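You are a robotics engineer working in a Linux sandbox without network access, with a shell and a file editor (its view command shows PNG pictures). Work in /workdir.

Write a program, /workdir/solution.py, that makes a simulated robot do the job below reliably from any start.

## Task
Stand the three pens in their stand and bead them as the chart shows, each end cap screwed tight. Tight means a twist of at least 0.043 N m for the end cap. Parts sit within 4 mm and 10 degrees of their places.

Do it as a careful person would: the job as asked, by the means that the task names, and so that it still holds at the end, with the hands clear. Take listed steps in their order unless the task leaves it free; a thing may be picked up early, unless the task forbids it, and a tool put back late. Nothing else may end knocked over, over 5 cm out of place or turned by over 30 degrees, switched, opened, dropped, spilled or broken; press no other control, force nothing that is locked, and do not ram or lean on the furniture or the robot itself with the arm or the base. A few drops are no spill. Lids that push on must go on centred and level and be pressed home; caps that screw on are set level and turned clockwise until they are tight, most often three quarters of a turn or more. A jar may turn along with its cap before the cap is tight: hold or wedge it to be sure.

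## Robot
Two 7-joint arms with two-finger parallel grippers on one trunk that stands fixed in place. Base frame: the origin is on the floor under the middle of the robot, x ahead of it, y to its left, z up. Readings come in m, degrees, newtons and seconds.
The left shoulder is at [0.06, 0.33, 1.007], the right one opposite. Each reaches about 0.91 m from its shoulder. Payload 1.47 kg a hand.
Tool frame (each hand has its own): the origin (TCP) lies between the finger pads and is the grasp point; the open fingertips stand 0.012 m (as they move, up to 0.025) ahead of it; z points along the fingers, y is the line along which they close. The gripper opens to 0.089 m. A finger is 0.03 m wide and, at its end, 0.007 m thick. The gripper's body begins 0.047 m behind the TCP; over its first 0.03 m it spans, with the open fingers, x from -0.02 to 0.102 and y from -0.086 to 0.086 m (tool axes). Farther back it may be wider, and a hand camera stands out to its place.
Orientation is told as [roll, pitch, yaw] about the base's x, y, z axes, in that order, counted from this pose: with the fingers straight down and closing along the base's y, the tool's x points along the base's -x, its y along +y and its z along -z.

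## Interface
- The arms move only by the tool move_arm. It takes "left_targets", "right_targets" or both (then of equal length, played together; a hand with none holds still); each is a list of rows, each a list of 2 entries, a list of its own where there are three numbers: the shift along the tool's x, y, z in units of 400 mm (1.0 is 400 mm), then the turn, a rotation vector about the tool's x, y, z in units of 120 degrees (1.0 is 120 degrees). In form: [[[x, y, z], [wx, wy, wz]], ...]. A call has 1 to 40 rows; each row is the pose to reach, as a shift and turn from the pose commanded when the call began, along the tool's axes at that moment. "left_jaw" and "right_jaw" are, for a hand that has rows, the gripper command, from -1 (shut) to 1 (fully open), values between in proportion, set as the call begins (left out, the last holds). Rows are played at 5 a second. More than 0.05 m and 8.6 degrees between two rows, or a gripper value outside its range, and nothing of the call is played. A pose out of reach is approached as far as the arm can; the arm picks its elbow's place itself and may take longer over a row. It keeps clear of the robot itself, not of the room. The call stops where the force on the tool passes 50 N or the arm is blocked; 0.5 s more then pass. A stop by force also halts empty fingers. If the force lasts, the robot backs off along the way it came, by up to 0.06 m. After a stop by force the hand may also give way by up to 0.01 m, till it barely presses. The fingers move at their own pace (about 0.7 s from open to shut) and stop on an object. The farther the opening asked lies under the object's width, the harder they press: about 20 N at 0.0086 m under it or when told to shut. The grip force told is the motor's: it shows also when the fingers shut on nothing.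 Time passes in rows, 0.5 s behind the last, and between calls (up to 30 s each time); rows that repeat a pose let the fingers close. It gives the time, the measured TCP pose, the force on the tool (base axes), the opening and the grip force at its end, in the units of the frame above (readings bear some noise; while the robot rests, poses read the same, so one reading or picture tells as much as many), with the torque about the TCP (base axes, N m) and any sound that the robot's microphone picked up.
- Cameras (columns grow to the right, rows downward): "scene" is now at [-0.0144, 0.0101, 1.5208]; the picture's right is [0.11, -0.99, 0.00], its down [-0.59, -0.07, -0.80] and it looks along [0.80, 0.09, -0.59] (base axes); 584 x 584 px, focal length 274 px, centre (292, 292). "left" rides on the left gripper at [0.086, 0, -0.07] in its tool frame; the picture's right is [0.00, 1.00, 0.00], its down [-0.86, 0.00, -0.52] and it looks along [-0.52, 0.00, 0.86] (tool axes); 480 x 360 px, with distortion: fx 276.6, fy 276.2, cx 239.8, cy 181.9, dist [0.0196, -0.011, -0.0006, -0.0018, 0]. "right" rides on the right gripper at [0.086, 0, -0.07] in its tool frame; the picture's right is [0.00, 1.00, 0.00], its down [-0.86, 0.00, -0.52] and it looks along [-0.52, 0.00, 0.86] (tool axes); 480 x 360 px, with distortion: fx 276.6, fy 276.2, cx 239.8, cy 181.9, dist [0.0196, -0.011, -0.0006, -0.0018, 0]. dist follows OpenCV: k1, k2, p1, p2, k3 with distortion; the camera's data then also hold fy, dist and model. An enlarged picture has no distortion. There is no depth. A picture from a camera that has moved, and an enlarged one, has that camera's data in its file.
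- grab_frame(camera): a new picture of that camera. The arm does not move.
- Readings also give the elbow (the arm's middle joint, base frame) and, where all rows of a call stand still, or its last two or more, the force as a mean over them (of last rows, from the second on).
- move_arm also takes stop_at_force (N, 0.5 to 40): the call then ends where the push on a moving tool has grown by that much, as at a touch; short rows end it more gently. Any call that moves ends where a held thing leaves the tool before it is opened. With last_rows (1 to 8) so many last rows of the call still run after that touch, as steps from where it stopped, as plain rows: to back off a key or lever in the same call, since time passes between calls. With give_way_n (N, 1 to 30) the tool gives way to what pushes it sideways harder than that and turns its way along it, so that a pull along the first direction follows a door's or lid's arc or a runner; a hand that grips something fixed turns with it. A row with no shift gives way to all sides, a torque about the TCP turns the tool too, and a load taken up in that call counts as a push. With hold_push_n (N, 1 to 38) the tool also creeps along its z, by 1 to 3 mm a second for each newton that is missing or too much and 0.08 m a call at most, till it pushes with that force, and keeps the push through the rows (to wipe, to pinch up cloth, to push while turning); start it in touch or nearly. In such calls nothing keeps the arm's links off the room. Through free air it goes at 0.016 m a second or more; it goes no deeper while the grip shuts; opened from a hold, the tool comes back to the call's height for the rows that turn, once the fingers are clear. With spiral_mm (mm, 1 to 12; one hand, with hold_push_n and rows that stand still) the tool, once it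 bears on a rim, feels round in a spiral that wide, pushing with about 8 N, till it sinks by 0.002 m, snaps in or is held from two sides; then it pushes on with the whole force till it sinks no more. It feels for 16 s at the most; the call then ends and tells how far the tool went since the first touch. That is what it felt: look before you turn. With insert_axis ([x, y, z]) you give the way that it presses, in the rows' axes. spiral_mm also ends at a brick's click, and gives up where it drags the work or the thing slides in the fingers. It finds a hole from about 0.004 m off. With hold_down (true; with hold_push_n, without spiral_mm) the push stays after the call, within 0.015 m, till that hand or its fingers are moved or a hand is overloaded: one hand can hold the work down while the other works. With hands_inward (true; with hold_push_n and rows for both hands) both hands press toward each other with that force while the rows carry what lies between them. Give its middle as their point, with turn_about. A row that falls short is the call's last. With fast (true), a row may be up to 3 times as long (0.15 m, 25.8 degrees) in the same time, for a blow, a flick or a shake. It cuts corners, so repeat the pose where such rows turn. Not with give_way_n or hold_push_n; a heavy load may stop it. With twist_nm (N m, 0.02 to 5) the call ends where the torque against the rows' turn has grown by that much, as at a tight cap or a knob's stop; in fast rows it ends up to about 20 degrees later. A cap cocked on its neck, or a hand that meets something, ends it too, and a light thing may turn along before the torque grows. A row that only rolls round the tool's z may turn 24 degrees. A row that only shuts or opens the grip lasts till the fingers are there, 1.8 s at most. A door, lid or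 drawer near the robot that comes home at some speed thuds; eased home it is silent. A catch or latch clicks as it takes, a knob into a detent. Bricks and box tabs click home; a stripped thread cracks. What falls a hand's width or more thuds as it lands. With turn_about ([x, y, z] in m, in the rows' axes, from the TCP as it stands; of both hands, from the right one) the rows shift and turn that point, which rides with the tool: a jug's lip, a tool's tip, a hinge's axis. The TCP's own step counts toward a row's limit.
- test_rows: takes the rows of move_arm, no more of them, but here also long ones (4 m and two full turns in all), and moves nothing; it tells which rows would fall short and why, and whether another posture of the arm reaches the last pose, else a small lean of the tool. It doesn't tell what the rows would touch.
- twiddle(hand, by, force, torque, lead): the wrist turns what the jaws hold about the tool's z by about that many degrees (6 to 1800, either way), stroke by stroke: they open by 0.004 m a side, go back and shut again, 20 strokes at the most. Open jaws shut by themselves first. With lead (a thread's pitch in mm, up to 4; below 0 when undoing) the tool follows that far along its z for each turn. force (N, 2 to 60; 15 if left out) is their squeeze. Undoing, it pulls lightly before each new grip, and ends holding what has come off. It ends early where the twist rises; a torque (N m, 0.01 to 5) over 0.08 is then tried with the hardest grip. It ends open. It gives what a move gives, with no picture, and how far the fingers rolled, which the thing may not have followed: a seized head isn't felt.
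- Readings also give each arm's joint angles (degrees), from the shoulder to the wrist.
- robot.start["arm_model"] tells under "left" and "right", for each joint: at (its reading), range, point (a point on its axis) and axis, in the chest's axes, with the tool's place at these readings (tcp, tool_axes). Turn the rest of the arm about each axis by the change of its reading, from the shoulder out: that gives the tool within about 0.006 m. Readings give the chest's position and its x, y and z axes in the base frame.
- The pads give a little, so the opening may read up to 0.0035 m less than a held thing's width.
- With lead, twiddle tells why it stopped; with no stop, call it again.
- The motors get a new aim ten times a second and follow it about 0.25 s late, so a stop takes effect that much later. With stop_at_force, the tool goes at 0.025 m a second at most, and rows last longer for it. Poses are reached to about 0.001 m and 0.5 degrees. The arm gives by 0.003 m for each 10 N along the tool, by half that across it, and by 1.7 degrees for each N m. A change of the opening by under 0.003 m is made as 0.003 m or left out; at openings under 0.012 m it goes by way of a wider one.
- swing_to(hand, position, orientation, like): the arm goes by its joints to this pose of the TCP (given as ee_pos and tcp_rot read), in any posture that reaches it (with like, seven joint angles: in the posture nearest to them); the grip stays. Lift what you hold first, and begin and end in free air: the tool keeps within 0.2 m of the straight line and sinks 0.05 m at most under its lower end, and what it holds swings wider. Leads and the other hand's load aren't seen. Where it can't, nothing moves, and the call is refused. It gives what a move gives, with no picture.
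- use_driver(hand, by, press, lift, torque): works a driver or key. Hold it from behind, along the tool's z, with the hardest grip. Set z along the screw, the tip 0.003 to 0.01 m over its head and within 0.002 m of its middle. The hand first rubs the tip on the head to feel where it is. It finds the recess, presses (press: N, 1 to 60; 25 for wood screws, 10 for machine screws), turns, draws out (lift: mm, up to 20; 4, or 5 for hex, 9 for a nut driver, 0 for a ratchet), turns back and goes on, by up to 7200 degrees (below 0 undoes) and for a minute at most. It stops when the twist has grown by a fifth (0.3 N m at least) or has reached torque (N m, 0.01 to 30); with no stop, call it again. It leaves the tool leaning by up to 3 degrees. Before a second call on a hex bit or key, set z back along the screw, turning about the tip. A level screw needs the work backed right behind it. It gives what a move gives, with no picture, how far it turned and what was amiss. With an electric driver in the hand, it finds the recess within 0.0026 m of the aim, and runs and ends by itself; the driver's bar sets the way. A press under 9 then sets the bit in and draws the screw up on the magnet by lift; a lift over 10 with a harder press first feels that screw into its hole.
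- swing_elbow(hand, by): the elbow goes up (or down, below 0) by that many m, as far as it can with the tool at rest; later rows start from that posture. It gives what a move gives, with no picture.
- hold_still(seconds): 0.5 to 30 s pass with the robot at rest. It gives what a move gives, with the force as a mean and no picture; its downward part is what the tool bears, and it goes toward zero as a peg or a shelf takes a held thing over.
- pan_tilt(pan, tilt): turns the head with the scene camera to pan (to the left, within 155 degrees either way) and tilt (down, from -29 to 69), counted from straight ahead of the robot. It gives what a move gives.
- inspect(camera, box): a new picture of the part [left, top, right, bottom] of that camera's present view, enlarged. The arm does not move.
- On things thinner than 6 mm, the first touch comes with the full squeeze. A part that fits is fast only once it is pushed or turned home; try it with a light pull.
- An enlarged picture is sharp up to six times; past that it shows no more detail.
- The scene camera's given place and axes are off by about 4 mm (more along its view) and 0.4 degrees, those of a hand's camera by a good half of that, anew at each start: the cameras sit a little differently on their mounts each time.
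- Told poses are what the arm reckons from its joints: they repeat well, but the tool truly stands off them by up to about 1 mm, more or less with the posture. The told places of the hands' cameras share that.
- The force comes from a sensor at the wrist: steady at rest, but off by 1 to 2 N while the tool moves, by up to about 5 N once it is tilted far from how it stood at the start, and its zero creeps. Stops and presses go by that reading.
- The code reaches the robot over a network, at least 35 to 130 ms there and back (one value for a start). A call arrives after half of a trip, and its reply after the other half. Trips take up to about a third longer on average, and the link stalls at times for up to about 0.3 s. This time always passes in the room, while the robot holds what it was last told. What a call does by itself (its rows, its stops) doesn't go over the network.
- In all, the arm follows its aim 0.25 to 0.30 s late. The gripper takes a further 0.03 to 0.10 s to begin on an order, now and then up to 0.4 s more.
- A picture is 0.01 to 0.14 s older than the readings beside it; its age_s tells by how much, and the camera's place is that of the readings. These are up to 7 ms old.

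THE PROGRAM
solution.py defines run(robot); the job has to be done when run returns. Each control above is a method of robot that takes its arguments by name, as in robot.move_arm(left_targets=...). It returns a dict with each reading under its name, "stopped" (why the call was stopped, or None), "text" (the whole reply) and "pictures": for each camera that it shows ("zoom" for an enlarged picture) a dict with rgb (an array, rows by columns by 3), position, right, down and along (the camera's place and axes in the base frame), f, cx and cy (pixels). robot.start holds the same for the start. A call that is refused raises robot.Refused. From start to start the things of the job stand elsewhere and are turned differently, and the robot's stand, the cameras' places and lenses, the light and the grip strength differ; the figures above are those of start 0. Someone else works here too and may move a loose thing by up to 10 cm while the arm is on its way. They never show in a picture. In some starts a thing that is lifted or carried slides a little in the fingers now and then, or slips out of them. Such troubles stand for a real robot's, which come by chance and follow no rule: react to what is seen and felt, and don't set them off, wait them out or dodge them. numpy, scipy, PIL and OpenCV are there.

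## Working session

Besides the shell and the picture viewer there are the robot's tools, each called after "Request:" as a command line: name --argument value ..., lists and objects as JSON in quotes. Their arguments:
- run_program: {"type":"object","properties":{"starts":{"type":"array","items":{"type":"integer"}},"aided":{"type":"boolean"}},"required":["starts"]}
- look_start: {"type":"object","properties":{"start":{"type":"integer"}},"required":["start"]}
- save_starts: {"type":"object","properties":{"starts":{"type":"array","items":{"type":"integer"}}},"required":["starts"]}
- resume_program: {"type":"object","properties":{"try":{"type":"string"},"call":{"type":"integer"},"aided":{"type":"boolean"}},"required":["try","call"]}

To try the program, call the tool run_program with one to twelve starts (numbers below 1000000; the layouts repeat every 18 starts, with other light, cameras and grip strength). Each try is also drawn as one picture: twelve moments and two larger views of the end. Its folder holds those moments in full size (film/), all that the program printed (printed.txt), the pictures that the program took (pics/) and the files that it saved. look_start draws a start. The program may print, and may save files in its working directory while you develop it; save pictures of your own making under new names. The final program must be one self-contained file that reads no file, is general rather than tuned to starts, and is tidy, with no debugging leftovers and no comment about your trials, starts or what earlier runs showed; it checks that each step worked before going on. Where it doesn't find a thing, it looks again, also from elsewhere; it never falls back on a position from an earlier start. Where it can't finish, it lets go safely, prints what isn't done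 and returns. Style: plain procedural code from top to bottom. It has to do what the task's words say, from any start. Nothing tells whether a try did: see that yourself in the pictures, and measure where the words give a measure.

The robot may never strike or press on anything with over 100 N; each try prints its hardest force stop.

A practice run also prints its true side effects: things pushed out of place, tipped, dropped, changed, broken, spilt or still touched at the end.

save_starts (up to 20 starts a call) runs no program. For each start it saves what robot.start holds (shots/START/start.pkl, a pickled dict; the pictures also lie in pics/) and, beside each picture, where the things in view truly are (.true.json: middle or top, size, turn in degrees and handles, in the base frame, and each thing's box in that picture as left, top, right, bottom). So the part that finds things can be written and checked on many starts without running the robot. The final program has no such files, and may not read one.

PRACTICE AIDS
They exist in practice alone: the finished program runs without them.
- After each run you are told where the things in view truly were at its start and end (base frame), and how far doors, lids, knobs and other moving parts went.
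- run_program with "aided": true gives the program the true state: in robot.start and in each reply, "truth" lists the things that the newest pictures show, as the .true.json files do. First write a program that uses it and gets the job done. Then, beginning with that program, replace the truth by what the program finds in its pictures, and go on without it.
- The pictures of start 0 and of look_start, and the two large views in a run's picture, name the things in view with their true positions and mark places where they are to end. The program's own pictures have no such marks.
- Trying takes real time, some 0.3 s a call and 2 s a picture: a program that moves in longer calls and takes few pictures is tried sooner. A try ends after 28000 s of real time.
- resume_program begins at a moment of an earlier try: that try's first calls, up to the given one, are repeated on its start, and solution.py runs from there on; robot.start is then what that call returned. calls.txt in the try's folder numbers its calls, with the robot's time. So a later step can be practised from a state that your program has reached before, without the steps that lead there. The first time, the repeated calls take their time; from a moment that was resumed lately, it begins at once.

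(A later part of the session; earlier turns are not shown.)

Request:
run_program --starts '[36,40,45,39]' --aided true

```text
start 36: the program ran to its end; ended at 355 s after 238 calls; force stops 0; side effects: pen cube white is still touched; picture: runs/025_start36/film.png
truly, at the start (base frame, m): pen stand middle [0.798, 0.082, 0.771], turned -90.0 degrees; pink pen middle [0.753, 0.362, 0.771], turned 0.0 degrees; pink round bead middle [0.753, -0.263, 0.758], turned 171.0 degrees; gold spacer bead middle [0.58, 0.356, 0.754], turned -146.0 degrees; white cube bead middle [0.621, -0.233, 0.757], turned -90.0 degrees; gold spacer bead middle [0.623, -0.092, 0.754], turned 70.0 degrees; pink round bead middle [0.58, 0.432, 0.758], turned 97.0 degrees; teal pen middle [0.797, 0.362, 0.771], turned 0.0 degrees; gold spacer bead middle [0.672, -0.081, 0.754], turned -6.0 degrees; teal round bead middle [0.662, 0.261, 0.758], turned 120.0 degrees; yellow cube bead middle [0.673, -0.233, 0.757], turned -90.0 degrees; white round bead middle [0.64, -0.059, 0.758], turned -6.0 degrees; gold spacer bead middle [0.673, -0.133, 0.754], turned -90.0 degrees; purple pen middle [0.709, 0.362, 0.771], turned 0.0 degrees; purple round bead middle [0.673, -0.183, 0.758], turned -90.0 degrees; blue barrel bead middle [0.621, -0.183, 0.762], turned -90.0 degrees
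truly, at the end (base frame, m): pen stand middle [0.798, 0.082, 0.771], turned -90.0 degrees; pink pen middle [0.797, 0.147, 0.833], turned -34.0 degrees; pink round bead middle [0.798, 0.147, 0.846], turned -163.0 degrees; gold spacer bead middle [0.58, 0.356, 0.754], turned -146.0 degrees; white cube bead middle [0.612, -0.231, 0.964], turned -82.0 degrees; gold spacer bead middle [0.623, -0.092, 0.754], turned 70.0 degrees; pink round bead middle [0.58, 0.432, 0.758], turned 97.0 degrees; teal pen middle [0.799, 0.081, 0.833], turned -43.0 degrees; gold spacer bead middle [0.672, -0.081, 0.754], turned -6.0 degrees; teal round bead middle [0.662, 0.261, 0.758], turned 120.0 degrees; yellow cube bead middle [0.673, -0.233, 0.757], turned -90.0 degrees; white round bead middle [0.64, -0.059, 0.758], turned -6.0 degrees; gold spacer bead middle [0.797, 0.147, 0.859], turned -75.0 degrees; purple pen middle [0.797, 0.015, 0.833], turned -46.0 degrees; purple round bead middle [0.673, -0.183, 0.758], turned -90.0 degrees; white round bead middle [0.662, 0.327, 0.758], turned 101.0 degrees
268 s: the right hand did not get to its place (None)
272 s: the right hand did not get to its place (None)
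351 s: the right hand did not get to its place (None)
355 s: the right hand did not get to its place (None)
done -0.355 [(2, False), (0, False), (0, False)]

start 40: the program ran to its end; ended at 751 s after 496 calls; force stops 0; side effects: pen round white is still touched; picture: runs/025_start40/film.png
truly, at the start (base frame, m): pen stand middle [0.807, 0.021, 0.771], turned -90.0 degrees; pink pen middle [0.761, 0.302, 0.771], turned 0.0 degrees; pink round bead middle [0.726, -0.237, 0.758], turned -168.0 degrees; gold spacer bead middle [0.566, 0.401, 0.747], turned -89.0 degrees; white cube bead middle [0.631, -0.294, 0.757], turned -90.0 degrees; gold spacer bead middle [0.631, -0.084, 0.754], turned -60.0 degrees; pink round bead middle [0.546, 0.16, 0.748], turned -62.0 degrees; teal pen middle [0.805, 0.302, 0.771], turned 0.0 degrees; gold spacer bead middle [0.711, -0.122, 0.754], turned -40.0 degrees; teal round bead middle [0.622, 0.402, 0.758], turned 70.0 degrees; yellow cube bead middle [0.683, -0.294, 0.757], turned -90.0 degrees; white round bead middle [0.816, -0.164, 0.758], turned 22.0 degrees; gold spacer bead middle [0.633, -0.132, 0.754], turned 127.0 degrees; purple pen middle [0.717, 0.301, 0.771], turned 0.0 degrees; purple round bead middle [0.683, -0.244, 0.758], turned -90.0 degrees; blue barrel bead middle [0.631, -0.244, 0.762], turned -90.0 degrees
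truly, at the end (base frame, m): pen stand middle [0.809, 0.024, 0.771], turned -89.0 degrees; pink pen middle [0.806, 0.088, 0.833], turned -44.0 degrees; pink round bead middle [0.806, 0.088, 0.846], turned 27.0 degrees; gold spacer bead middle [0.566, 0.401, 0.747], turned -89.0 degrees; white cube bead middle [0.805, 0.088, 0.871], turned -82.0 degrees; gold spacer bead middle [0.631, -0.084, 0.754], turned -60.0 degrees; pink round bead middle [0.804, 0.088, 0.895], turned -105.0 degrees; teal pen middle [0.808, 0.025, 0.833], turned -29.0 degrees; teal round bead middle [0.807, 0.025, 0.855], turned 50.0 degrees; yellow cube bead middle [0.807, 0.025, 0.871], turned -65.0 degrees; white round bead middle [0.816, -0.164, 0.758], turned 22.0 degrees; gold spacer bead middle [0.808, 0.025, 0.842], turned 134.0 degrees; purple pen middle [0.81, -0.042, 0.833], turned -36.0 degrees; purple round bead middle [0.683, -0.244, 0.758], turned -90.0 degrees; blue barrel bead middle [0.631, -0.244, 0.762], turned -90.0 degrees; white round bead middle [0.782, 0.021, 0.952], turned 165.0 degrees
149 s: the right hand was stopped on its way up
641 s: the left hand did not get to its place (None)
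645 s: the left hand did not get to its place (None)
751 s: the left hand did not get to its place (None)
done -0.368 [(6, np.True_), (3, False), (0, False)]

start 45: the program ran to its end; ended at 426 s after 279 calls; force stops 0; side effects: pen cube white is still touched; picture: runs/025_start45/film.png
truly, at the start (base frame, m): pen stand middle [0.803, -0.124, 0.771], turned 173.0 degrees; pink pen middle [0.753, 0.212, 0.771], turned 0.0 degrees; pink round bead middle [0.772, -0.34, 0.758], turned -91.0 degrees; gold spacer bead middle [0.568, 0.181, 0.754], turned -127.0 degrees; white cube bead middle [0.621, -0.383, 0.757], turned -90.0 degrees; gold spacer bead middle [0.623, -0.183, 0.754], turned -130.0 degrees; pink round bead middle [0.576, 0.363, 0.748], turned 72.0 degrees; teal pen middle [0.797, 0.212, 0.771], turned 0.0 degrees; gold spacer bead middle [0.75, -0.224, 0.754], turned -40.0 degrees; teal round bead middle [0.664, 0.142, 0.758], turned -153.0 degrees; yellow cube bead middle [0.673, -0.383, 0.757], turned -90.0 degrees; white round bead middle [0.621, -0.273, 0.758], turned -59.0 degrees; gold spacer bead middle [0.75, -0.276, 0.754], turned 35.0 degrees; purple pen middle [0.709, 0.212, 0.771], turned 0.0 degrees; purple round bead middle [0.673, -0.333, 0.758], turned -90.0 degrees; blue barrel bead middle [0.621, -0.333, 0.762], turned -90.0 degrees
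truly, at the end (base frame, m): pen stand middle [0.711, -0.103, 0.771], turned 174.0 degrees; pink pen middle [0.775, -0.11, 0.833], turned -89.0 degrees; gold spacer bead middle [0.568, 0.181, 0.754], turned -127.0 degrees; white cube bead middle [0.763, -0.276, 0.954], turned -46.0 degrees; gold spacer bead middle [0.623, -0.183, 0.754], turned -130.0 degrees; pink round bead middle [0.774, -0.109, 0.846], turned -26.0 degrees; teal pen middle [0.711, -0.103, 0.833], turned -49.0 degrees; gold spacer bead middle [0.776, -0.11, 0.859], turned -1.0 degrees; teal round bead middle [0.664, 0.142, 0.758], turned -153.0 degrees; gold spacer bead middle [0.75, -0.276, 0.754], turned 35.0 degrees; purple pen middle [0.646, -0.096, 0.833], turned -58.0 degrees; white round bead middle [0.549, 0.311, 0.748], turned -159.0 degrees; gold spacer bead middle [0.809, -0.23, 0.754], turned -9.0 degrees; end cap middle [0.622, -0.004, 0.757], turned 58.0 degrees; end cap middle [0.667, -0.048, 0.757], turned 23.0 degrees; end cap middle [0.637, -0.152, 0.757], turned -149.0 degrees
332 s: the right hand did not get to its place (None)
335 s: the right hand did not get to its place (None)
424 s: the right hand did not get to its place (None)
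426 s: the right hand did not get to its place (None)
done -0.49 [(2, False), (0, False), (0, False)]

start 39: the program ran to its end; ended at 233 s after 166 calls; force stops 0; side effects: none; picture: runs/025_start39/film.png
truly, at the start (base frame, m): pen stand middle [0.799, 0.028, 0.771], turned -90.0 degrees; pink pen middle [0.753, 0.308, 0.771], turned 0.0 degrees; pink round bead middle [0.739, -0.313, 0.758], turned 94.0 degrees; gold spacer bead middle [0.543, 0.383, 0.744], turned -163.0 degrees; white cube bead middle [0.622, -0.287, 0.757], turned -90.0 degrees; gold spacer bead middle [0.64, -0.082, 0.754], turned -35.0 degrees; pink round bead middle [0.544, 0.269, 0.748], turned -19.0 degrees; teal pen middle [0.797, 0.308, 0.771], turned 0.0 degrees; gold spacer bead middle [0.709, -0.113, 0.754], turned -141.0 degrees; teal round bead middle [0.578, 0.321, 0.758], turned 74.0 degrees; yellow cube bead middle [0.674, -0.287, 0.757], turned -90.0 degrees; white round bead middle [0.802, -0.178, 0.758], turned 154.0 degrees; gold spacer bead middle [0.637, -0.113, 0.754], turned 176.0 degrees; purple pen middle [0.709, 0.308, 0.771], turned 0.0 degrees; purple round bead middle [0.674, -0.237, 0.758], turned -90.0 degrees; blue barrel bead middle [0.622, -0.237, 0.762], turned -90.0 degrees
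truly, at the end (base frame, m): pen stand middle [0.799, 0.029, 0.771], turned -90.0 degrees; pink pen middle [0.801, 0.095, 0.833], turned -23.0 degrees; pink round bead middle [0.802, 0.096, 0.846], turned 117.0 degrees; gold spacer bead middle [0.543, 0.383, 0.744], turned -163.0 degrees; gold spacer bead middle [0.64, -0.082, 0.754], turned -35.0 degrees; pink round bead middle [0.544, 0.269, 0.748], turned -19.0 degrees; teal pen middle [0.8, 0.031, 0.833], turned -31.0 degrees; gold spacer bead middle [0.709, -0.113, 0.754], turned -141.0 degrees; teal round bead middle [0.578, 0.321, 0.758], turned 74.0 degrees; gold spacer bead middle [0.637, -0.113, 0.754], turned 176.0 degrees; purple pen middle [0.8, -0.034, 0.833], turned -41.0 degrees; purple round bead middle [0.674, -0.237, 0.758], turned -90.0 degrees; blue barrel bead middle [0.622, -0.237, 0.762], turned -90.0 degrees; white round bead middle [0.548, 0.187, 0.748], turned -89.0 degrees; gold spacer bead middle [0.698, -0.146, 0.754], turned 177.0 degrees; end cap middle [0.632, 0.073, 0.757], turned -104.0 degrees
183 s: the right hand did not get to its place (stopped in row 9 (right hand): the arm was blocked; the commanded pose is now the measured one)
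207 s: the fingers missed the gold spacer
209 s: the right hand did not get to its place (None)
233 s: the right hand did not get to its place (stopped in row 9 (right hand): the arm was blocked; the commanded pose is now the measured one)
done -0.5122 [(1, False), (0, False), (0, False)]
```

```bash
cd /workdir/runs; grep -A70 -m1 "cap " 025_start40/log.txt | cut -c1-220; grep -B8 -m1 TROUBLE 025_start40/log.txt | cut -c1-200
```

```text
27 #36 parts gold spacer [ 765. -160.] 0.69; white round [618. 177.] 0.68; gold spacer [ 715. -120.] 0.67; gold spacer [ 639. -131.] 0.66; gold spacer [636. -83.] 0.63; teal round [628. 400.] 0.57; white round [ 820. -16
38 #39 pen purple [ [718. 297.] y270.0 t0 s0.60 c0.69]
44 #42 pick purple pen 0.0109 None [-0.3  0.2 -0.1]
54 #48 stand left [ [809.7  22. ] y90.0 t0 s0.57 c1.00]
   #52 stopped: stopped in row 6 (left hand): the force on the tool changed by as much as was asked; the commanded pose now lies on the row's line, as far along as th
62 #52 insert 0.005 0.0006 [-0.7, -2.5, 2.6]
71 #59 pen teal [ [806.  297.5] y270.0 t0 s0.61 c0.69]
78 #62 pick teal pen 0.0109 None [-0.4 -0.4 -0.2]
87 #68 stand left [ [809.7  22.6] y90.5 t0 s0.61 c1.00]
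   #72 stopped: stopped in row 6 (left hand): the force on the tool changed by as much as was asked; the commanded pose now lies on the row's line, as far along as th
95 #72 insert 0.005 0.0007 [-0.7, -2.3, 3.0]
104 #79 pen pink [ [762. 298.] y270.0 t0 s0.58 c0.65]
111 #82 pick pink pen 0.0109 None [-0.1  0.2 -0.2]
120 #88 stand left [ [810.4  23.3] y90.5 t0 s0.62 c1.00]
   #92 stopped: stopped in row 6 (left hand): the force on the tool changed by as much as was asked; the commanded pose now lies on the row's line, as far along as th
128 #92 insert 0.005 0.0004 [-0.3, -2.1, 2.8]
141 #102 examine right pink round [pink round [ 724.9 -237. ] y0.0 t0 s0.66 c0.91] [-4.8 -3.5]
141 #102 bore 0.28 (0, 0)
141 #102 grasp 0.0032 2 [ 6.5  0.  -5. ]
145 #105 pick pink round 0.0168 None [0.4 0.1 0.1]
   #107 stopped: stopped in row 8 (right hand): the held thing left the tool; the commanded pose is now the measured one
   #107 sound: {'heard': 'thud'}
149 #107 TROUBLE the right hand was stopped on its way up
152 #116 parts gold spacer [ 765. -160.] 0.69; white round [618. 177.] 0.68; gold spacer [ 715. -120.] 0.68; gold spacer [ 639. -131.] 0.66; gold spacer [636. -83.] 0.63; teal round [628. 400.] 0.57; white round [ 820. -
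159 #120 examine right pink round [pink round [ 655.2 -182.2] y0.0 t0 s0.63 c0.96] [-5.8 -2.3]
159 #120 bore 0.86 (70, 104)
159 #120 relay 0.0034 0 60 -15 15 [ 7.5  0.  -4.4] [ 0.618 -0.18   0.75 ]
164 #123 pick pink round 0.0185 None [ 0.1 -0.5  0.1]
   #128 stopped: stopped in row 5 (right hand): the force on the tool changed by as much as was asked; the commanded pose now lies on the row's line, as far along as t
182 #134 examine right pink round [pink round [ 615.8 -180.5] y0.0 t0 s0.64 c0.97] [-2.2 -0.5]
182 #134 bore 0.83 (70, 88)
182 #134 relay 0.0030 90 -15 55 2 [ 7.5 -0.  -3. ] [ 0.678 -0.18   0.75 ]
195 #139 pick pink round 0.0175 None [-0.1 -0.3  0.4]
213 #150 examine right pink round [pink round [ 678.8 -179.8] y0.0 t0 s0.65 c0.91] [0.8 0.3]
213 #150 bore 0.20 (0, 0)
213 #150 grasp 0.0035 -4 [ 6.5  0.  -5. ]
217 #153 pick pink round 0.0175 None [ 0.  -0.3  0.3]
225 #158 stand right [ [808.7  23.3] y90.5 t0 s0.67 c1.00]
229 #162 tip pink 0 [-0.4  0.2] 0.57
229 #163 held 0.65 [ 0.4 -0.2]
234 #165 lower pink round 0.0380 0.0378 [ 0.  -0.3] False [2.3, 2.0, 2.7]
238 #169 top pink round [ [806.9  87.4] y0.0 t0 s0.62 c0.94]
244 #173 examine right gold spacer [gold spacer [ 762.1 -162.4] y0.0 t0 s0.76 c0.56] [-3.2 -2.5]
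244 #173 grasp 0.0035 -3 [ 3.5  0.  -2.8]
248 #176 pick gold spacer 0.0135 None [-0.5 -0.2  0.5]
255 #181 stand right [ [808.   23.3] y90.0 t0 s0.67 c1.00]
259 #185 tip pink 1 [-1.  -0.4] 0.58
259 #186 held 0.67 [0.6 0.5]
265 #188 lower gold spacer 0.0387 0.0390 [-0.  -0.1] False [2.3, 1.8, 2.5]
268 #192 top gold spacer [ [805.9  88.3] y0.0 t0 s0.70 c0.45]
273 #196 examine right white cube [end cap [842.7 -73.8] y190.0 t90 s0.31 c0.76] [-3.5 17.5]
281 #200 examine right white round [white cube [ 630.  -294.3] y0.0 t0 s0.81 c0.97] [-7.  -3.7]
281 #200 bore 0.20 (0, 0)
281 #200 grasp 0.0035 -4 [ 5.9  0.  -4.6]
285 #203 pick white cube 0.0149 None [0.  0.1 0.3]
294 #208 stand right [ [808.   23.3] y90.5 t0 s0.67 c1.00]
298 #212 tip pink 2 [-2.   0.8] 0.51
298 #213 held 0.53 [ 0.6 -0.5]
304 #215 lower white cube 0.0395 0.0395 [0.5 0.2] False [2.4, 1.8, 2.8]
307 #219 top white cube [ [805.9  90.4] y30.0 t0 s0.70 c0.93]
313 #223 examine right gold spacer [gold spacer [ 710.8 -121.7] y0.0 t0 s0.76 c0.88] [-4. -2.]
313 #223 grasp 0.0035 2 [ 3.5  0.  -2.8]
317 #226 pick gold spacer 0.0135 None [ 0.2 -0.1  0.8]
323 #231 stand right [ [808.   22.7] y90.5 t0 s0.64 c1.00]
327 #235 tip pink 3 [-2.2  2.6] 0.57
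327 #236 held 0.68 [0. 0.]
333 #238 lower gold spacer 0.0311 0.0312 [ 0.1 -0.3] False [2.2, 1.7, 2.3]
336 #242 top gold spacer [ [804.7  90.1] y0.0 t0 s0.66 c0.52]
344 #249 rim [-7.  0.  0.]
344 #250 examine left pink round [pink round [546. 160.] y50.0 t90 s0.68 c0.85] [-3.2  1.8]
344 #250 bore 0.38 (0, 50)
   #92 stopped: stopped in row 6 (left hand): the force on the tool changed by as much as was asked; the commanded pose now lies on the row's line, as far along as th
128 #92 insert 0.005 0.0004 [-0.3, -2.1, 2.8]
141 #102 examine right pink round [pink round [ 724.9 -237. ] y0.0 t0 s0.66 c0.91] [-4.8 -3.5]
141 #102 bore 0.28 (0, 0)
141 #102 grasp 0.0032 2 [ 6.5  0.  -5. ]
145 #105 pick pink round 0.0168 None [0.4 0.1 0.1]
   #107 stopped: stopped in row 8 (right hand): the held thing left the tool; the commanded pose is now the measured one
   #107 sound: {'heard': 'thud'}
149 #107 TROUBLE the right hand was stopped on its way up
```

```bash
cd /workdir/runs; for s in 36 45 39; do echo == $s; grep -B4 -m1 TROUBLE 025_start$s/log.txt | cut -c1-200; n=$(grep -m1 TROUBLE 025_start$s/log.txt | sed 's/.*#\([0-9]*\) .*/\1/'); grep -B7 "^#$n " 025_start$s/moves.txt; done; echo == 40;  n=$(grep TROUBLE 025_start40/log.txt | sed -n 2p | sed 's/.*#\([0-9]*\) .*/\1/'); grep -B7 "^#$n " 025_start40/moves.txt
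```

```text
== 36
253 #171 grasp 0.0035 -10 [ 5.9  0.  -4.6]
258 #174 pick white cube 0.0151 None [-0.3 -0.5  0.2]
262 #176 swing refused
266 #179 stand right [ [798.3  81. ] y90.5 t0 s0.54 c1.00]
268 #180 TROUBLE the right hand did not get to its place (None)
#172 255 move_ right [ 0.609 -0.233  0.792] q[ -9  40  31 137  30 -53 -26] e[ 0.28 -0.34  1.2 ] F[-0.2, 0.2, 0.1] w0.0252
#173 256 move_ right [ 0.61  -0.234  0.778] q[ -8  43  30 136  28 -54 -25] e[ 0.3  -0.34  1.19] F[0.1, 0.1, -0.1] w0.0252
#174 258 move_ right [ 0.609 -0.234  0.777] q[ -8  43  30 136  28 -54 -25] e[ 0.3  -0.34  1.19] F[0.1, 0.1, -0.1] w0.0151
#175 259 move_ right [ 0.609 -0.233  0.808] q[ -9  37  31 138  32 -51 -26] e[ 0.27 -0.34  1.21] F[0.0, 0.2, -0.3] w0.0151
#176 262 move_ right [ 0.613 -0.234  1.009] q[ -38   10   58  109  143  -22 -145] e[ 0.15 -0.34  1.29] F[0.2, 0.1, 0.4] w0.0151
#177 264 move_ right [0.678 0.014 1.008] q[   6   47   53   63  119  -44 -145] e[ 0.29 -0.26  1.19] F[0.0, 0.2, -0.1] w0.0151
#178 266 move_ right [0.678 0.013 1.008] q[   6   46   53   64  119  -44 -145] e[ 0.29 -0.26  1.19] F[0.1, 0.0, -0.3] w0.0151
#180 268 move_ right [0.698 0.078 0.992] q[  23   66   65   29  105  -53 -157] e[ 0.3  -0.18  1.11] F[0.0, -0.1, -0.2] w0.0151
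== 45
315 #206 grasp 0.0035 5 [ 5.9  0.  -4.6]
320 #209 pick white cube 0.0149 None [-0.4  0.3 -0.1]
324 #211 swing refused
328 #214 stand right [ [ 707.9 -104.4] y-6.0 t0 s0.49 c1.00]
332 #217 TROUBLE the right hand did not get to its place (None)
#208 318 move_ right [ 0.609 -0.383  0.777] q[-34  41  28 140   3 -49 -24] e[ 0.26 -0.44  1.2 ] F[-0.3, -0.1, 1.0] w0.0252
#209 320 move_ right [ 0.609 -0.383  0.777] q[-34  41  28 140   3 -49 -24] e[ 0.26 -0.44  1.2 ] F[-0.3, -0.2, 1.1] w0.0149
#210 321 move_ right [ 0.609 -0.383  0.807] q[-37  35  32 143   4 -45 -23] e[ 0.24 -0.43  1.22] F[-0.3, -0.3, 0.7] w0.0149
#211 324 move_ right [ 0.611 -0.383  1.007] q[-120  -15   97  115 -121  -26  124] e[ 0.15 -0.28  1.29] F[-0.3, -0.7, 1.0] w0.0149
#212 326 move_ right [ 0.577 -0.15   1.008] q[ -92  -13   95  115 -125  -25  127] e[ 0.11 -0.26  1.29] F[-0.3, -0.4, 1.0] w0.0149
#213 328 move_ right [ 0.577 -0.15   1.008] q[ -91  -13   95  115 -125  -25  127] e[ 0.11 -0.26  1.29] F[-0.3, -0.4, 0.9] w0.0149
#215 331 move_ right [ 0.698 -0.142  0.978] q[-155  -49  134   74  -89  -66   85] e[ 0.3  -0.26  1.17] F[-0.4, -0.3, 0.8] w0.0149
#217 332 move_ right [ 0.746 -0.18   0.978] q[-172  -66  134   34  -89  -72  103] e[ 0.35 -0.33  1.09] F[-0.5, -0.3, 0.5] w0.0149
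== 39
171 #121 top pink round [ [800.7  96.7] y0.0 t0 s0.61 c0.94]
176 #126 examine right gold spacer [gold spacer [ 709.1 -112.6] y0.0 t0 s0.77 c0.84] [-1.2 -1.3]
176 #126 grasp 0.0031 51 [ 3.5  0.  -2.8]
   #129 stopped: stopped in row 9 (right hand): the arm was blocked; the commanded pose is now the measured one
183 #129 TROUBLE the right hand did not get to its place (stopped in row 9 (right hand): the arm was blocked; the commanded pose is now the measured one)
#119 170 move_ right [0.761 0.073 0.927] q[ 26  47   3  81 -14   0  12] e[ 0.28 -0.22  1.17] F[0.8, -0.4, -0.4] w0.0293
#120 171 move_ right [0.737 0.059 0.978] q[ 25  37   4  89 -14   2  11] e[ 0.26 -0.23  1.21] F[0.7, -0.3, -0.3] w0.0293
#122 172 move_ right [0.737 0.059 1.007] q[ 24  35   6  88 -14   6  10] e[ 0.25 -0.24  1.22] F[0.8, -0.5, -0.4] w0.0293
#123 174 swing right [ 0.702 -0.114  1.008] q[ 11  16   7 113 -10   4   8] e[ 0.19 -0.3   1.27] F[0.9, -0.4, -0.2] w0.0293
#124 176 move_ right [ 0.703 -0.114  0.828] q[ 22  38  -6 115 -10 -20  11] e[ 0.27 -0.25  1.21] F[0.8, -0.3, -0.2] w0.0504
#127 180 move_ right [ 0.702 -0.114  1.008] q[  8  16  10 113 -14   4  11] e[ 0.19 -0.3   1.27] F[0.8, -0.1, 0.0] w0.0504
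#128 180 swing right [ 0.702 -0.115  1.008] q[  8  16  10 113 -14   4  11] e[ 0.19 -0.3   1.27] F[0.8, -0.5, -0.4] w0.0504
#129 183 move_ right [ 0.697 -0.12   0.998] q[-53  62  74 114 -51  -4 -17] e[ 0.26 -0.51  1.13] F[1.1, 0.0, -0.3] w0.0231
== 40
#396 626 move_ left [0.612 0.4   0.778] q[-28  41  27 138  16 -52 -23] e[0.27 0.42 1.2 ] F[-1.1, -1.6, 2.3] w0.0172
#397 628 move_ left [0.612 0.4   0.808] q[-29  35  28 141  18 -48 -22] e[0.25 0.41 1.22] F[-1.1, -0.7, 1.2] w0.0172
#398 631 move_ left [0.614 0.402 1.008] q[ -74   24   89  116  107  -33 -114] e[0.14 0.43 1.27] F[-0.9, -1.0, 0.9] w0.0172
#399 633 move_ left [0.68  0.075 1.008] q[ -15   47   73   82  100  -48 -129] e[0.29 0.34 1.2 ] F[-0.6, -0.7, 1.2] w0.0172
#400 635 move_ left [0.68  0.076 1.008] q[ -15   47   73   82  100  -48 -129] e[0.29 0.34 1.2 ] F[-0.4, -0.9, 1.4] w0.0172
#402 637 move_ left [0.76  0.087 0.978] q[  -9   58   69   66   96  -43 -138] e[0.32 0.32 1.15] F[-1.2, -0.7, 1.9] w0.0172
#404 639 move_ left [0.73  0.013 0.978] q[   1   57   65   66   91  -45 -127] e[0.32 0.28 1.15] F[-0.7, -1.0, 1.5] w0.0172
#407 641 move_ left [0.771 0.022 0.969] q[  15   71   72   26   96  -51 -157] e[0.32 0.21 1.09] F[-0.5, -0.3, 1.6] w0.0172
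```

```bash
cd /workdir/runs; grep -A62 -m1 " cap right\| cap left" 025_start40/log.txt | cut -c1-200; cat ../dev/arm.py
```

```text
399 #288 cap left -57.9616377028736 7.038362297126394
408 #295 tip pink 5 [-0.2 -0.2] 0.65
408 #296 held 0.60 [ 1.4 -0.9]
   #298 stopped: stopped in row 10 (left hand): the force on the tool changed by as much as was asked; the commanded pose now lies on the row's line, as far along as t
413 #298 lower end cap 0.0064 0.0029 [0.4 0.6] True [-0.3, -0.6, 1.8]
419 #300 stroke 0 0 0.0837 -0.0642 0.0129 [-0.4, 0.7, 0.8] [0.15, 0.02, 0.02] [3.5, 1.1, 3.3] [-0.32, 0.66, -0.03] -0.0197
424 #302 stroke 1 65 0.1256 -0.1233 0.0129 [0.4, -1.3, 0.9] [0.07, 0.01, 0.0] [2.7, 3.1, 3.5] [-0.55, 0.61, -0.04] -0.0615
430 #304 stroke 2 130 0.1042 -0.0550 0.0129 [-0.7, -2.1, 0.5] [0.1, -0.05, 0.04] [3.2, 3.0, 3.8] [-0.58, 0.68, 0.01] -0.0075
436 #306 stroke 3 195 0.0839 -0.0435 0.0129 [-0.9, -2.2, 2.6] [0.04, -0.01, 0.03] [3.4, 3.6, 3.5] [-0.6, 0.68, -0.02] -0.0437
441 #308 stroke 4 260 0.0736 -0.0353 0.0129 [-0.5, -2.1, 1.1] [0.06, -0.02, 0.03] [2.9, 3.5, 3.8] [-0.59, 0.64, -0.02] -0.0460
447 #310 stroke 5 325 0.0629 -0.0252 0.0129 [-0.1, -2.1, 0.2] [0.05, -0.08, 0.03] [2.9, 3.8, 3.8] [-0.6, 0.62, -0.01] -0.0395
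452 #312 stroke 6 390 0.0951 -0.0356 0.0129 [-0.7, -2.0, 0.7] [0.07, -0.08, 0.05] [2.5, 3.4, 4.0] [-0.55, 0.65, -0.01] -0.0381
458 #314 stroke 7 455 0.0637 -0.0270 0.0132 [-0.2, -1.6, 0.7] [0.09, -0.04, 0.03] [2.5, 2.9, 4.2] [-0.57, 0.62, -0.03] -0.0497
464 #316 stroke 8 520 0.0956 -0.0540 0.0129 [-0.6, -2.5, 1.2] [0.09, -0.02, 0.03] [3.3, 4.2, 3.9] [-0.63, 0.68, -0.01] -0.0423
469 #318 stroke 9 585 0.0850 -0.0015 0.0129 [-0.6, -3.0, 0.7] [0.11, -0.05, 0.07] [2.9, 3.8, 4.1] [-0.61, 0.64, 0.02] -0.0092
475 #320 stroke 10 650 0.1049 -0.0743 0.0129 [-0.2, -2.5, 1.1] [0.1, 0.0, 0.02] [2.6, 4.2, 4.1] [-0.65, 0.66, -0.01] -0.0468
481 #322 stroke 11 715 0.1052 -0.0349 0.0129 [0.2, -3.0, 0.9] [0.1, -0.08, 0.06] [2.3, 4.0, 4.1] [-0.64, 0.63, 0.02] -0.0173
486 #324 stroke 12 780 0.0852 -0.0234 0.0132 [-0.9, -2.2, 0.6] [0.07, -0.06, 0.05] [3.4, 3.7, 4.6] [-0.62, 0.7, 0.01] -0.0141
492 #326 stroke 13 845 0.0846 -0.0216 0.0129 [-0.1, -2.9, 0.6] [0.07, -0.09, 0.05] [2.8, 4.4, 4.3] [-0.64, 0.61, 0.01] -0.0292
497 #328 stroke 14 910 0.0740 -0.0328 0.0129 [-0.3, -2.5, 0.7] [0.04, -0.04, 0.03] [2.7, 3.9, 4.4] [-0.65, 0.64, 0.01] -0.0221
503 #330 stroke 15 975 0.0640 0.0091 0.0129 [-0.4, -2.7, 0.5] [0.08, -0.1, 0.06] [3.0, 4.2, 4.4] [-0.65, 0.67, 0.03] -0.0044
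509 #332 stroke 16 1040 0.1068 -0.0683 0.0129 [0.9, -2.6, 0.8] [0.09, -0.04, 0.03] [2.2, 3.7, 4.5] [-0.61, 0.59, 0.05] 0.0159
514 #334 stroke 17 1105 0.0957 -0.0553 0.0132 [0.3, -2.6, 0.3] [0.04, -0.05, 0.03] [2.3, 3.8, 4.2] [-0.59, 0.6, 0.03] -0.0032
520 #336 stroke 18 1170 0.0640 -0.0114 0.0129 [-0.2, -2.7, 0.9] [0.1, -0.09, 0.04] [2.7, 4.2, 4.4] [-0.66, 0.68, 0.03] -0.0066
526 #338 stroke 19 1235 0.0537 0.0169 0.0129 [0.0, -2.3, 1.1] [0.12, -0.08, 0.06] [2.2, 3.8, 4.2] [-0.59, 0.58, 0.03] -0.0050
531 #340 stroke 20 1300 0.0858 0.0201 0.0129 [-0.8, -2.7, 1.1] [0.15, -0.08, 0.09] [3.1, 3.9, 4.3] [-0.59, 0.66, 0.01] -0.0199
537 #342 stroke 21 1365 0.1178 -0.0167 0.0129 [0.1, -2.5, 0.8] [0.08, -0.05, 0.09] [2.4, 4.3, 4.3] [-0.6, 0.62, -0.04] -0.0795
542 #344 stroke 22 1430 0.1075 -0.0280 0.0129 [-0.1, -2.0, 1.3] [0.09, -0.1, 0.07] [2.6, 2.9, 4.1] [-0.52, 0.65, 0.01] -0.0094
548 #346 stroke 23 1495 0.0862 -0.0395 0.0129 [-0.8, -0.6, 0.6] [0.04, -0.04, 0.04] [3.5, 2.8, 4.0] [-0.41, 0.72, -0.02] -0.0319
554 #348 stroke 24 1560 0.0750 -0.0076 0.0129 [-0.5, -1.0, 1.0] [0.07, 0.0, 0.06] [3.4, 2.6, 3.8] [-0.39, 0.66, -0.01] -0.0204
559 #350 stroke 25 1625 0.0762 0.0525 0.0129 [-1.1, -0.6, 1.1] [0.14, -0.09, 0.12] [4.4, 3.2, 3.5] [-0.36, 0.63, -0.02] -0.0314
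565 #352 stroke 26 1690 0.1390 0.0055 0.0129 [-0.9, -1.9, 2.7] [0.03, -0.02, 0.13] [4.0, 3.8, 3.9] [-0.46, 0.62, -0.06] -0.0821
570 #354 stroke 27 1755 0.0866 0.1303 0.0129 [-1.2, -2.1, 2.8] [0.07, -0.04, 0.2] [3.9, 4.0, 3.6] [-0.45, 0.67, -0.06] -0.0851
574 #358 top end cap [ [804.1  86.8] y0.0 t0 s0.62 c0.92]
588 #367 examine right gold spacer [gold spacer [ 632.8 -132. ] y0.0 t0 s0.76 c0.93] [-5.8 -1. ]
588 #367 grasp 0.0035 1 [ 3.5  0.  -2.8]
592 #370 pick gold spacer 0.0132 None [0.3 0.2 0.3]
600 #375 stand right [ [808.   23.4] y90.5 t0 s0.61 c1.00]
605 #379 tip teal 0 [-0.8  0.8] 0.64
605 #380 held 0.69 [-0.3 -0. ]
610 #382 lower gold spacer 0.0435 0.0443 [-0.1  0.2] False [2.4, 1.6, 2.5]
614 #386 top gold spacer [ [807.1  23.7] y0.0 t0 s0.68 c0.47]
622 #392 rim [ 0.  -2.1  0. ]
622 #393 examine left teal round [teal round [622.4 402.4] y0.0 t0 s0.71 c0.88] [-5.8  2.5]
622 #393 bore 0.41 (0, 0)
622 #393 grasp 0.0035 3 [ 6.5  0.  -5. ]
626 #396 pick teal round 0.0172 None [-0.2 -0.2  0.5]
631 #398 swing refused
635 #401 stand left [ [810.7  24. ] y90.5 t0 s0.67 c1.00]
639 #405 tip teal 1 [-2.2 -0.4] 0.59
639 #406 held 0.71 [-0.2  0.1]
641 #407 TROUBLE the left hand did not get to its place (None)
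641 #408 swing refused
645 #409 TROUBLE the left hand did not get to its place (None)
658 #425 parts white round [618. 177.] 0.68; gold spacer [636. -83.] 0.63; white round [ 820. -161.] 0.57; teal round [626. 401.] 0.57; purple round [ 687. -241.] 0.56; blue barrel [ 636. -241.] 0.55;
665 #428 rim [-1.4 -2.1  0. ]
665 #429 examine left teal round [teal round [619.8 403.2] y60.0 t90 s0.69 c0.90] [-6.   2.5]
665 #429 bore 0.39 (0, 60)
665 #429 grasp 0.0035 3 [ 6.5  0.  -5. ]
669 #432 pick teal round 0.0168 None [-0.3 -0.2  0.6]
676 #437 stand left [ [811.  24.] y90.5 t0 s0.65 c1.00]
680 #441 tip teal 1 [-3.6 -0.4] 0.58
680 #442 held 0.67 [-0.1 -0.2]
import pickle,numpy as np,cv2,sys
sys.path.insert(0,'/workdir')
from scipy.optimize import least_squares
from scipy.spatial.transform import Rotation as Rot
from solution import tool,radial,CORNER,SHOULDER,heading,at_height
st=pickle.load(open('/workdir/shots/0/start.pkl','rb')); AM=st['arm_model']; CH=np.array([0,0,1.007])
def fk(h,q):
    m=AM[h]; R=np.eye(3); t=np.zeros(3); pts=[]
    for a,p,ax,qq in zip(m['at'],m['point'],m['axis'],q):
        p=np.array(p); ax=np.array(ax)/np.linalg.norm(ax)
        pts.append(R@p+t+CH)
        Ri=cv2.Rodrigues(ax*np.radians(qq-a))[0]
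        t=R@(p-Ri@p)+t; R=R@Ri
    return R@np.array(m['tcp'])+t+CH, R@np.array(m['tool_axes']).T, np.array(pts)
def ik(h,point,R,q0=None):
    p=point-R@CORNER
    rg=np.array(AM[h]['range']); s=1 if h=='right' else -1
    if q0 is None: q0=np.array([s*radial(h,point),30,0,100,0,10,0])
    def f(q):
        P,Rr,_=fk(h,q)
        return np.r_[(P-p)*1000,Rot.from_matrix(Rr@R.T).as_rotvec()*300,(q-q0)*.01]
    s=least_squares(f,q0,bounds=(rg[:,0]+2,rg[:,1]-2))
    return s.x
def path(h,a,b):
    a,b=np.array(a,float),np.array(b,float)
    P=np.array([fk(h,a+(b-a)*s)[0] for s in np.linspace(0,1,21)]); Z=np.array([fk(h,a+(b-a)*s)[1][:,2] for s in np.linspace(0,1,21)])
    d=P[-1]-P[0]; u=np.clip((P-P[0])@d/(d@d+1e-9),0,1); dev=np.linalg.norm(P-P[0]-u[:,None]*d,axis=1).max()
    return dict(dev=round(dev,3),sink=round(min(P[0,2],P[-1,2])-P[:,2].min(),3),tilt=np.degrees(np.arccos(-Z[::4,2])).round(),to=b.round())
```

```bash
cd /workdir/runs; cut -c1-120 025_start40/moves.txt | sed -n '1,20p;60,150p' | sed 's/ F\[.*//'
```

```text
#1 3 swing left [0.537 0.527 1.028] q[-28 -15   8 146  11   3  -8] e[0.04 0.31 1.3 ]
#2 5 move_ left [0.538 0.527 1.028] q[-29 -15   8 146  11   3  -8] e[0.04 0.31 1.3 ]
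#3 8 swing right [ 0.567 -0.369  1.028] q[-10 -17   8 147  11   3  -8] e[ 0.03 -0.32  1.3 ]
#4 10 move_ right [ 0.567 -0.37   1.028] q[-10 -17   8 147  11   3  -8] e[ 0.03 -0.32  1.3 ]
#11 14 swing right [ 0.67  -0.025  1.008] q[ 19  17   7 112 -11   5   9] e[ 0.18 -0.28  1.27]
#12 16 move_ right [ 0.67  -0.025  1.008] q[ 18  17   8 112 -11   5   9] e[ 0.18 -0.28  1.27]
#16 18 swing right [ 0.567 -0.369  1.028] q[ -9 -17   7 147  12   2 -10] e[ 0.02 -0.32  1.3 ]
#17 20 move_ right [ 0.567 -0.369  1.028] q[-10 -17   7 147  12   3 -10] e[ 0.03 -0.32  1.3 ]
#18 21 swing left [0.678 0.073 1.008] q[ 11  15  10 115 -14   4  12] e[0.18 0.3  1.28]
#19 23 move_ left [0.678 0.074 1.008] q[ 11  15  11 115 -14   4  11] e[0.18 0.3  1.28]
#23 26 swing left [0.537 0.527 1.028] q[-30 -16   9 146  12   3 -10] e[0.04 0.31 1.3 ]
#24 27 move_ left [0.537 0.527 1.028] q[-30 -16   9 146  12   3 -10] e[0.04 0.31 1.3 ]
#37 36 swing left [0.676 0.302 0.888] q[-10  22  19 129  27 -19 -27] e[0.22 0.34 1.26]
#38 38 move_ left [0.676 0.302 0.87 ] q[-11  25  20 129  25 -22 -26] e[0.23 0.34 1.25]
#40 42 move_ left [0.714 0.324 0.811] q[ 16  41 -13  91 -20  42 -67] e[0.28 0.28 1.2 ]
#41 43 move_ left [0.714 0.324 0.791] q[ 16  43 -13  91 -20  40 -66] e[0.29 0.28 1.19]
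#42 44 move_ left [0.714 0.324 0.791] q[ 16  43 -13  91 -20  40 -66] e[0.29 0.28 1.19]
#43 46 move_ left [0.714 0.324 0.821] q[ 16  40 -12  91 -20  43 -68] e[0.28 0.28 1.2 ]
#44 49 move_ left [0.65  0.35  1.008] q[ 11   1 -10 131  33   2 -33] e[0.12 0.33 1.3 ]
#45 51 move_ left [0.649 0.349 1.008] q[ 12   0 -14 133   0   0   0] e[0.11 0.33 1.3 ]
#93 129 move_ left [0.791 0.094 0.817] q[ 26  63 -12  90  -3 -42  13] e[0.32 0.22 1.1 ]
#94 130 move_ left [0.792 0.095 0.817] q[ 25  63 -12  90  -4 -42  13] e[0.32 0.22 1.1 ]
#95 131 move_ left [0.751 0.107 0.832] q[ 27  55 -13 104  -3 -48  12] e[0.31 0.22 1.13]
#96 133 move_ left [0.752 0.106 1.003] q[ 26  31 -12 110  -8 -31  12] e[0.24 0.25 1.23]
#97 136 swing left [0.538 0.526 1.028] q[-29 -15   9 145  12   3 -10] e[0.04 0.31 1.3 ]
#98 138 move_ left [0.537 0.527 1.028] q[-29 -15   8 145  13   3 -10] e[0.04 0.31 1.3 ]
#99 140 swing right [ 0.722 -0.235  0.888] q[  8  28   1 119   6 -13  -5] e[ 0.24 -0.3   1.24]
#100 141 move_ right [ 0.722 -0.234  0.828] q[  7  36   3 118   5 -21  -5] e[ 0.27 -0.3   1.21]
#103 143 move_ right [ 0.715 -0.239  0.792] q[  5  43   2 119  -3 -34   0] e[ 0.3  -0.31  1.18]
#104 144 move_ right [ 0.715 -0.239  0.777] q[  5  46   2 118  -3 -35  -1] e[ 0.3  -0.31  1.17]
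#105 145 move_ right [ 0.715 -0.239  0.777] q[  5  46   2 118  -3 -35  -1] e[ 0.3  -0.31  1.17]
#106 146 move_ right [ 0.715 -0.239  0.808] q[  5  41   2 120  -4 -32   0] e[ 0.29 -0.31  1.2 ]
#107 149 move_ right [ 0.716 -0.238  1.008] q[  3  13   4 117  -6   2   5] e[ 0.18 -0.32  1.28]
#108 150 swing right [ 0.567 -0.369  1.028] q[-10 -17   8 147  10   2  -8] e[ 0.03 -0.32  1.3 ]
#109 152 move_ right [ 0.567 -0.369  1.028] q[-11 -17   8 147  10   3  -8] e[ 0.03 -0.32  1.3 ]
#117 157 swing right [ 0.653 -0.181  0.887] q[ 30  21 -23 130 -30 -19  31] e[ 0.2  -0.27  1.26]
#118 159 move_ right [ 0.653 -0.182  0.828] q[ 32  32 -25 129 -24 -29  28] e[ 0.24 -0.24  1.23]
#121 162 move_ right [ 0.641 -0.182  0.79 ] q[ 53  50 -33 131  14 -47  28] e[ 0.24 -0.14  1.16]
#122 163 move_ right [ 0.641 -0.183  0.776] q[ 52  53 -32 130  15 -48  28] e[ 0.24 -0.14  1.15]
#123 164 move_ right [ 0.641 -0.183  0.776] q[ 52  53 -32 130  15 -48  28] e[ 0.24 -0.14  1.15]
#124 166 move_ right [ 0.641 -0.183  0.806] q[ 54  47 -34 132  14 -46  26] e[ 0.23 -0.15  1.17]
#125 168 move_ right [ 0.647 -0.184  0.887] q[ 36  22 -31 130 -36 -21  38] e[ 0.2  -0.26  1.26]
#126 169 swing right [ 0.602 -0.184  0.888] q[ 47  16 -39 141 -29 -24  30] e[ 0.17 -0.26  1.28]
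#127 172 move_ right [ 0.63  -0.177  0.79 ] q[ -5  52  31  75 -24  75  13] e[ 0.32 -0.33  1.15]
#128 174 move_ right [ 0.63  -0.177  0.778] q[ -6  53  32  75 -25  75  14] e[ 0.32 -0.33  1.15]
#129 175 move_ right [ 0.63  -0.177  0.778] q[ -6  53  32  75 -25  75  14] e[ 0.32 -0.33  1.15]
#130 176 move_ right [ 0.641 -0.174  0.822] q[ -4  52  32  69 -24  81  12] e[ 0.32 -0.32  1.15]
#131 178 move_ right [ 0.641 -0.174  0.88 ] q[ -4  49  32  64 -22  88  11] e[ 0.31 -0.32  1.17]
#132 181 swing right [ 0.61  -0.183  0.888] q[-15  18  38 139  30 -24 -31] e[ 0.19 -0.33  1.27]
#133 182 move_ right [ 0.61  -0.182  0.828] q[-14  30  36 138  25 -34 -32] e[ 0.25 -0.34  1.24]
#135 185 move_ right [ 0.61  -0.182  0.888] q[-14  17  37 139  29 -24 -30] e[ 0.19 -0.33  1.27]
#136 188 swing right [ 0.608 -0.191  0.888] q[ 44  17 -38 140 -31 -24  32] e[ 0.17 -0.27  1.27]
#137 193 move_ right [ 0.615 -0.168  0.793] q[-10  45  40  92 -46  66 -42] e[ 0.3  -0.34  1.19]
#138 194 move_ right [ 0.616 -0.168  0.778] q[-10  46  39  92 -47  65 -42] e[ 0.3  -0.34  1.18]
#139 195 move_ right [ 0.616 -0.168  0.778] q[-10  46  39  92 -47  65 -42] e[ 0.3  -0.34  1.18]
#140 197 move_ right [ 0.616 -0.168  0.808] q[-11  44  42  92 -46  68 -43] e[ 0.29 -0.34  1.19]
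#141 202 move_ right [ 0.608 -0.19   0.888] q[ 29  14 -18 141 -14 -23  14] e[ 0.17 -0.29  1.28]
#142 203 swing right [ 0.669 -0.182  0.889] q[ 21  22 -12 128 -20 -17  20] e[ 0.21 -0.28  1.26]
#143 205 move_ right [ 0.664 -0.183  0.789] q[ 29  44 -19 127 -10 -45  18] e[ 0.28 -0.23  1.18]
#144 206 move_ right [ 0.665 -0.183  0.778] q[ 28  46 -19 126  -9 -46  18] e[ 0.28 -0.23  1.18]
#145 207 move_ right [ 0.665 -0.183  0.778] q[ 28  46 -19 126  -9 -46  18] e[ 0.28 -0.23  1.18]
#146 208 move_ right [ 0.629 -0.192  0.802] q[ 30  38 -20 135  -9 -48  17] e[ 0.26 -0.23  1.2 ]
#147 210 move_ right [ 0.629 -0.192  0.886] q[ 32  22 -22 140 -11 -36  14] e[ 0.2  -0.27  1.26]
#148 211 swing right [ 0.67  -0.181  0.888] q[ 22  22 -13 127 -21 -17  21] e[ 0.21 -0.28  1.26]
#149 213 move_ right [ 0.67  -0.182  0.829] q[ 25  32 -16 126 -17 -26  20] e[ 0.25 -0.26  1.23]
#151 215 move_ right [ 0.668 -0.181  0.792] q[ 32  42 -20 126  -5 -38  19] e[ 0.27 -0.22  1.19]
#152 216 move_ right [ 0.668 -0.182  0.778] q[ 32  44 -20 125  -5 -40  19] e[ 0.27 -0.22  1.18]
#153 217 move_ right [ 0.668 -0.182  0.778] q[ 32  44 -20 125  -5 -40  19] e[ 0.27 -0.22  1.18]
#154 218 move_ right [ 0.668 -0.181  0.807] q[ 32  39 -20 127  -5 -36  18] e[ 0.26 -0.23  1.2 ]
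#155 221 move_ right [ 0.67  -0.182  1.008] q[ 11   7   3 125  -2   1   2] e[ 0.15 -0.31  1.29]
#156 222 swing right [ 0.687 -0.035  1.008] q[ 17  19   8 109 -11   6   8] e[ 0.19 -0.28  1.27]
#157 225 move_ right [ 0.687 -0.035  1.008] q[ 17  19   8 109 -11   6   8] e[ 0.19 -0.28  1.27]
#159 227 move_ right [0.727 0.089 0.978] q[ 32  38  -2  87 -15   4  17] e[ 0.25 -0.21  1.2 ]
#161 229 move_ right [0.766 0.02  0.979] q[ 16  39  11  87 -14   3   6] e[ 0.27 -0.26  1.2 ]
#164 231 move_ right [0.798 0.084 0.942] q[ 25  54   6  65 -14   9   9] e[ 0.3  -0.21  1.13]
#165 234 move_ right [0.798 0.083 0.9  ] q[ 26  58   4  65 -14   5  10] e[ 0.31 -0.21  1.12]
#166 235 move_ right [0.798 0.083 0.9  ] q[ 26  58   4  65 -14   5  10] e[ 0.31 -0.21  1.12]
#167 236 move_ right [0.768 0.066 0.928] q[ 26  47   3  80 -14   1  12] e[ 0.28 -0.22  1.17]
#168 238 move_ right [0.747 0.053 0.978] q[ 24  38   4  87 -14   3  11] e[ 0.26 -0.23  1.21]
#170 239 move_ right [0.746 0.054 1.007] q[ 23  36   6  86 -14   6  10] e[ 0.25 -0.24  1.21]
#171 241 swing right [ 0.758 -0.159  1.008] q[ 18  23  -4 103   7   7  -5] e[ 0.22 -0.28  1.26]
#172 244 move_ right [ 0.758 -0.162  0.828] q[ 12  42   3 105   7 -14  -8] e[ 0.29 -0.28  1.19]
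#174 246 move_ right [ 0.752 -0.164  0.792] q[ 16  49   0 106  11 -27  -6] e[ 0.3  -0.26  1.16]
#175 247 move_ right [ 0.752 -0.164  0.778] q[ 16  51   0 105  10 -28  -5] e[ 0.31 -0.26  1.15]
#176 248 move_ right [ 0.751 -0.164  0.778] q[ 16  51   0 105  10 -28  -5] e[ 0.31 -0.26  1.15]
#177 250 move_ right [ 0.752 -0.164  0.807] q[ 17  46  -1 107  11 -25  -6] e[ 0.3  -0.26  1.17]
#178 252 move_ right [ 0.754 -0.164  1.008] q[ 22  22  -9 104  13   8 -10] e[ 0.21 -0.28  1.26]
#179 253 swing right [ 0.684 -0.036  1.009] q[ 17  18   8 110 -13   5  11] e[ 0.19 -0.28  1.27]
#180 255 move_ right [ 0.684 -0.036  1.008] q[ 17  18   8 110 -13   5  11] e[ 0.19 -0.28  1.27]
#182 257 move_ right [0.727 0.089 0.978] q[ 32  38  -1  86 -17   4  19] e[ 0.25 -0.21  1.21]
#184 259 move_ right [0.766 0.019 0.978] q[ 16  39  11  87 -16   4   8] e[ 0.27 -0.26  1.2 ]
#187 262 move_ right [0.798 0.082 0.942] q[ 25  54   6  65 -15   9  11] e[ 0.3  -0.21  1.14]
#188 265 move_ right [0.798 0.083 0.899] q[ 25  58   4  65 -16   5  12] e[ 0.31 -0.21  1.12]
#189 266 move_ right [0.798 0.083 0.899] q[ 25  58   4  65 -16   5  12] e[ 0.31 -0.21  1.12]
#190 267 move_ right [0.766 0.065 0.927] q[ 26  47   3  80 -16   1  13] e[ 0.28 -0.22  1.17]
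#191 268 move_ right [0.747 0.054 0.978] q[ 24  38   5  87 -16   3  13] e[ 0.26 -0.24  1.2 ]
#193 269 move_ right [0.746 0.054 1.007] q[ 23  36   6  86 -15   7  12] e[ 0.26 -0.24  1.21]
#194 270 swing right [ 0.838 -0.095  1.007] q[16 42  1 72  0 19  0] e[ 0.29 -0.26  1.19]
#195 273 move_ right [ 0.839 -0.096  0.828] q[ -7  65  32  70 -33   8  -4] e[ 0.35 -0.34  1.09]
#197 276 move_ right [ 0.83  -0.101  1.003] q[-16  52  39  85 -33 -14  -3] e[ 0.32 -0.37  1.15]
#198 278 swing right [ 0.629 -0.291  1.009] q[ 24  -3 -22 137  -8  -1   7] e[ 0.1  -0.33  1.3 ]
#199 281 move_ right [ 0.629 -0.291  0.828] q[ -7  26  13 139   9 -32 -11] e[ 0.23 -0.34  1.25]
#201 283 move_ right [ 0.62  -0.294  0.792] q[ -3  35  12 139  12 -47 -10] e[ 0.27 -0.33  1.22]
#202 284 move_ right [ 0.62  -0.294  0.778] q[ -3  38  11 138  12 -49 -10] e[ 0.28 -0.33  1.21]
#203 285 move_ right [ 0.62  -0.294  0.778] q[ -3  38  11 138  12 -49 -10] e[ 0.28 -0.33  1.21]
#204 287 move_ right [ 0.62  -0.294  0.807] q[ -3  32  12 140  13 -45 -10] e[ 0.26 -0.33  1.23]
#205 290 move_ right [ 0.622 -0.295  1.008] q[-50  -7  58 136  36   1 -29] e[ 0.09 -0.3   1.3 ]
#206 292 swing right [ 0.683 -0.036  1.008] q[ 17  18   8 110 -11   5   8] e[ 0.19 -0.28  1.27]
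#207 294 move_ right [ 0.683 -0.036  1.008] q[ 17  18   8 110 -11   5   8] e[ 0.19 -0.28  1.27]
#209 297 move_ right [0.726 0.089 0.978] q[ 32  38  -1  87 -15   3  17] e[ 0.25 -0.21  1.21]
#211 298 move_ right [0.766 0.019 0.979] q[ 16  39  11  87 -14   4   6] e[ 0.27 -0.26  1.2 ]
```

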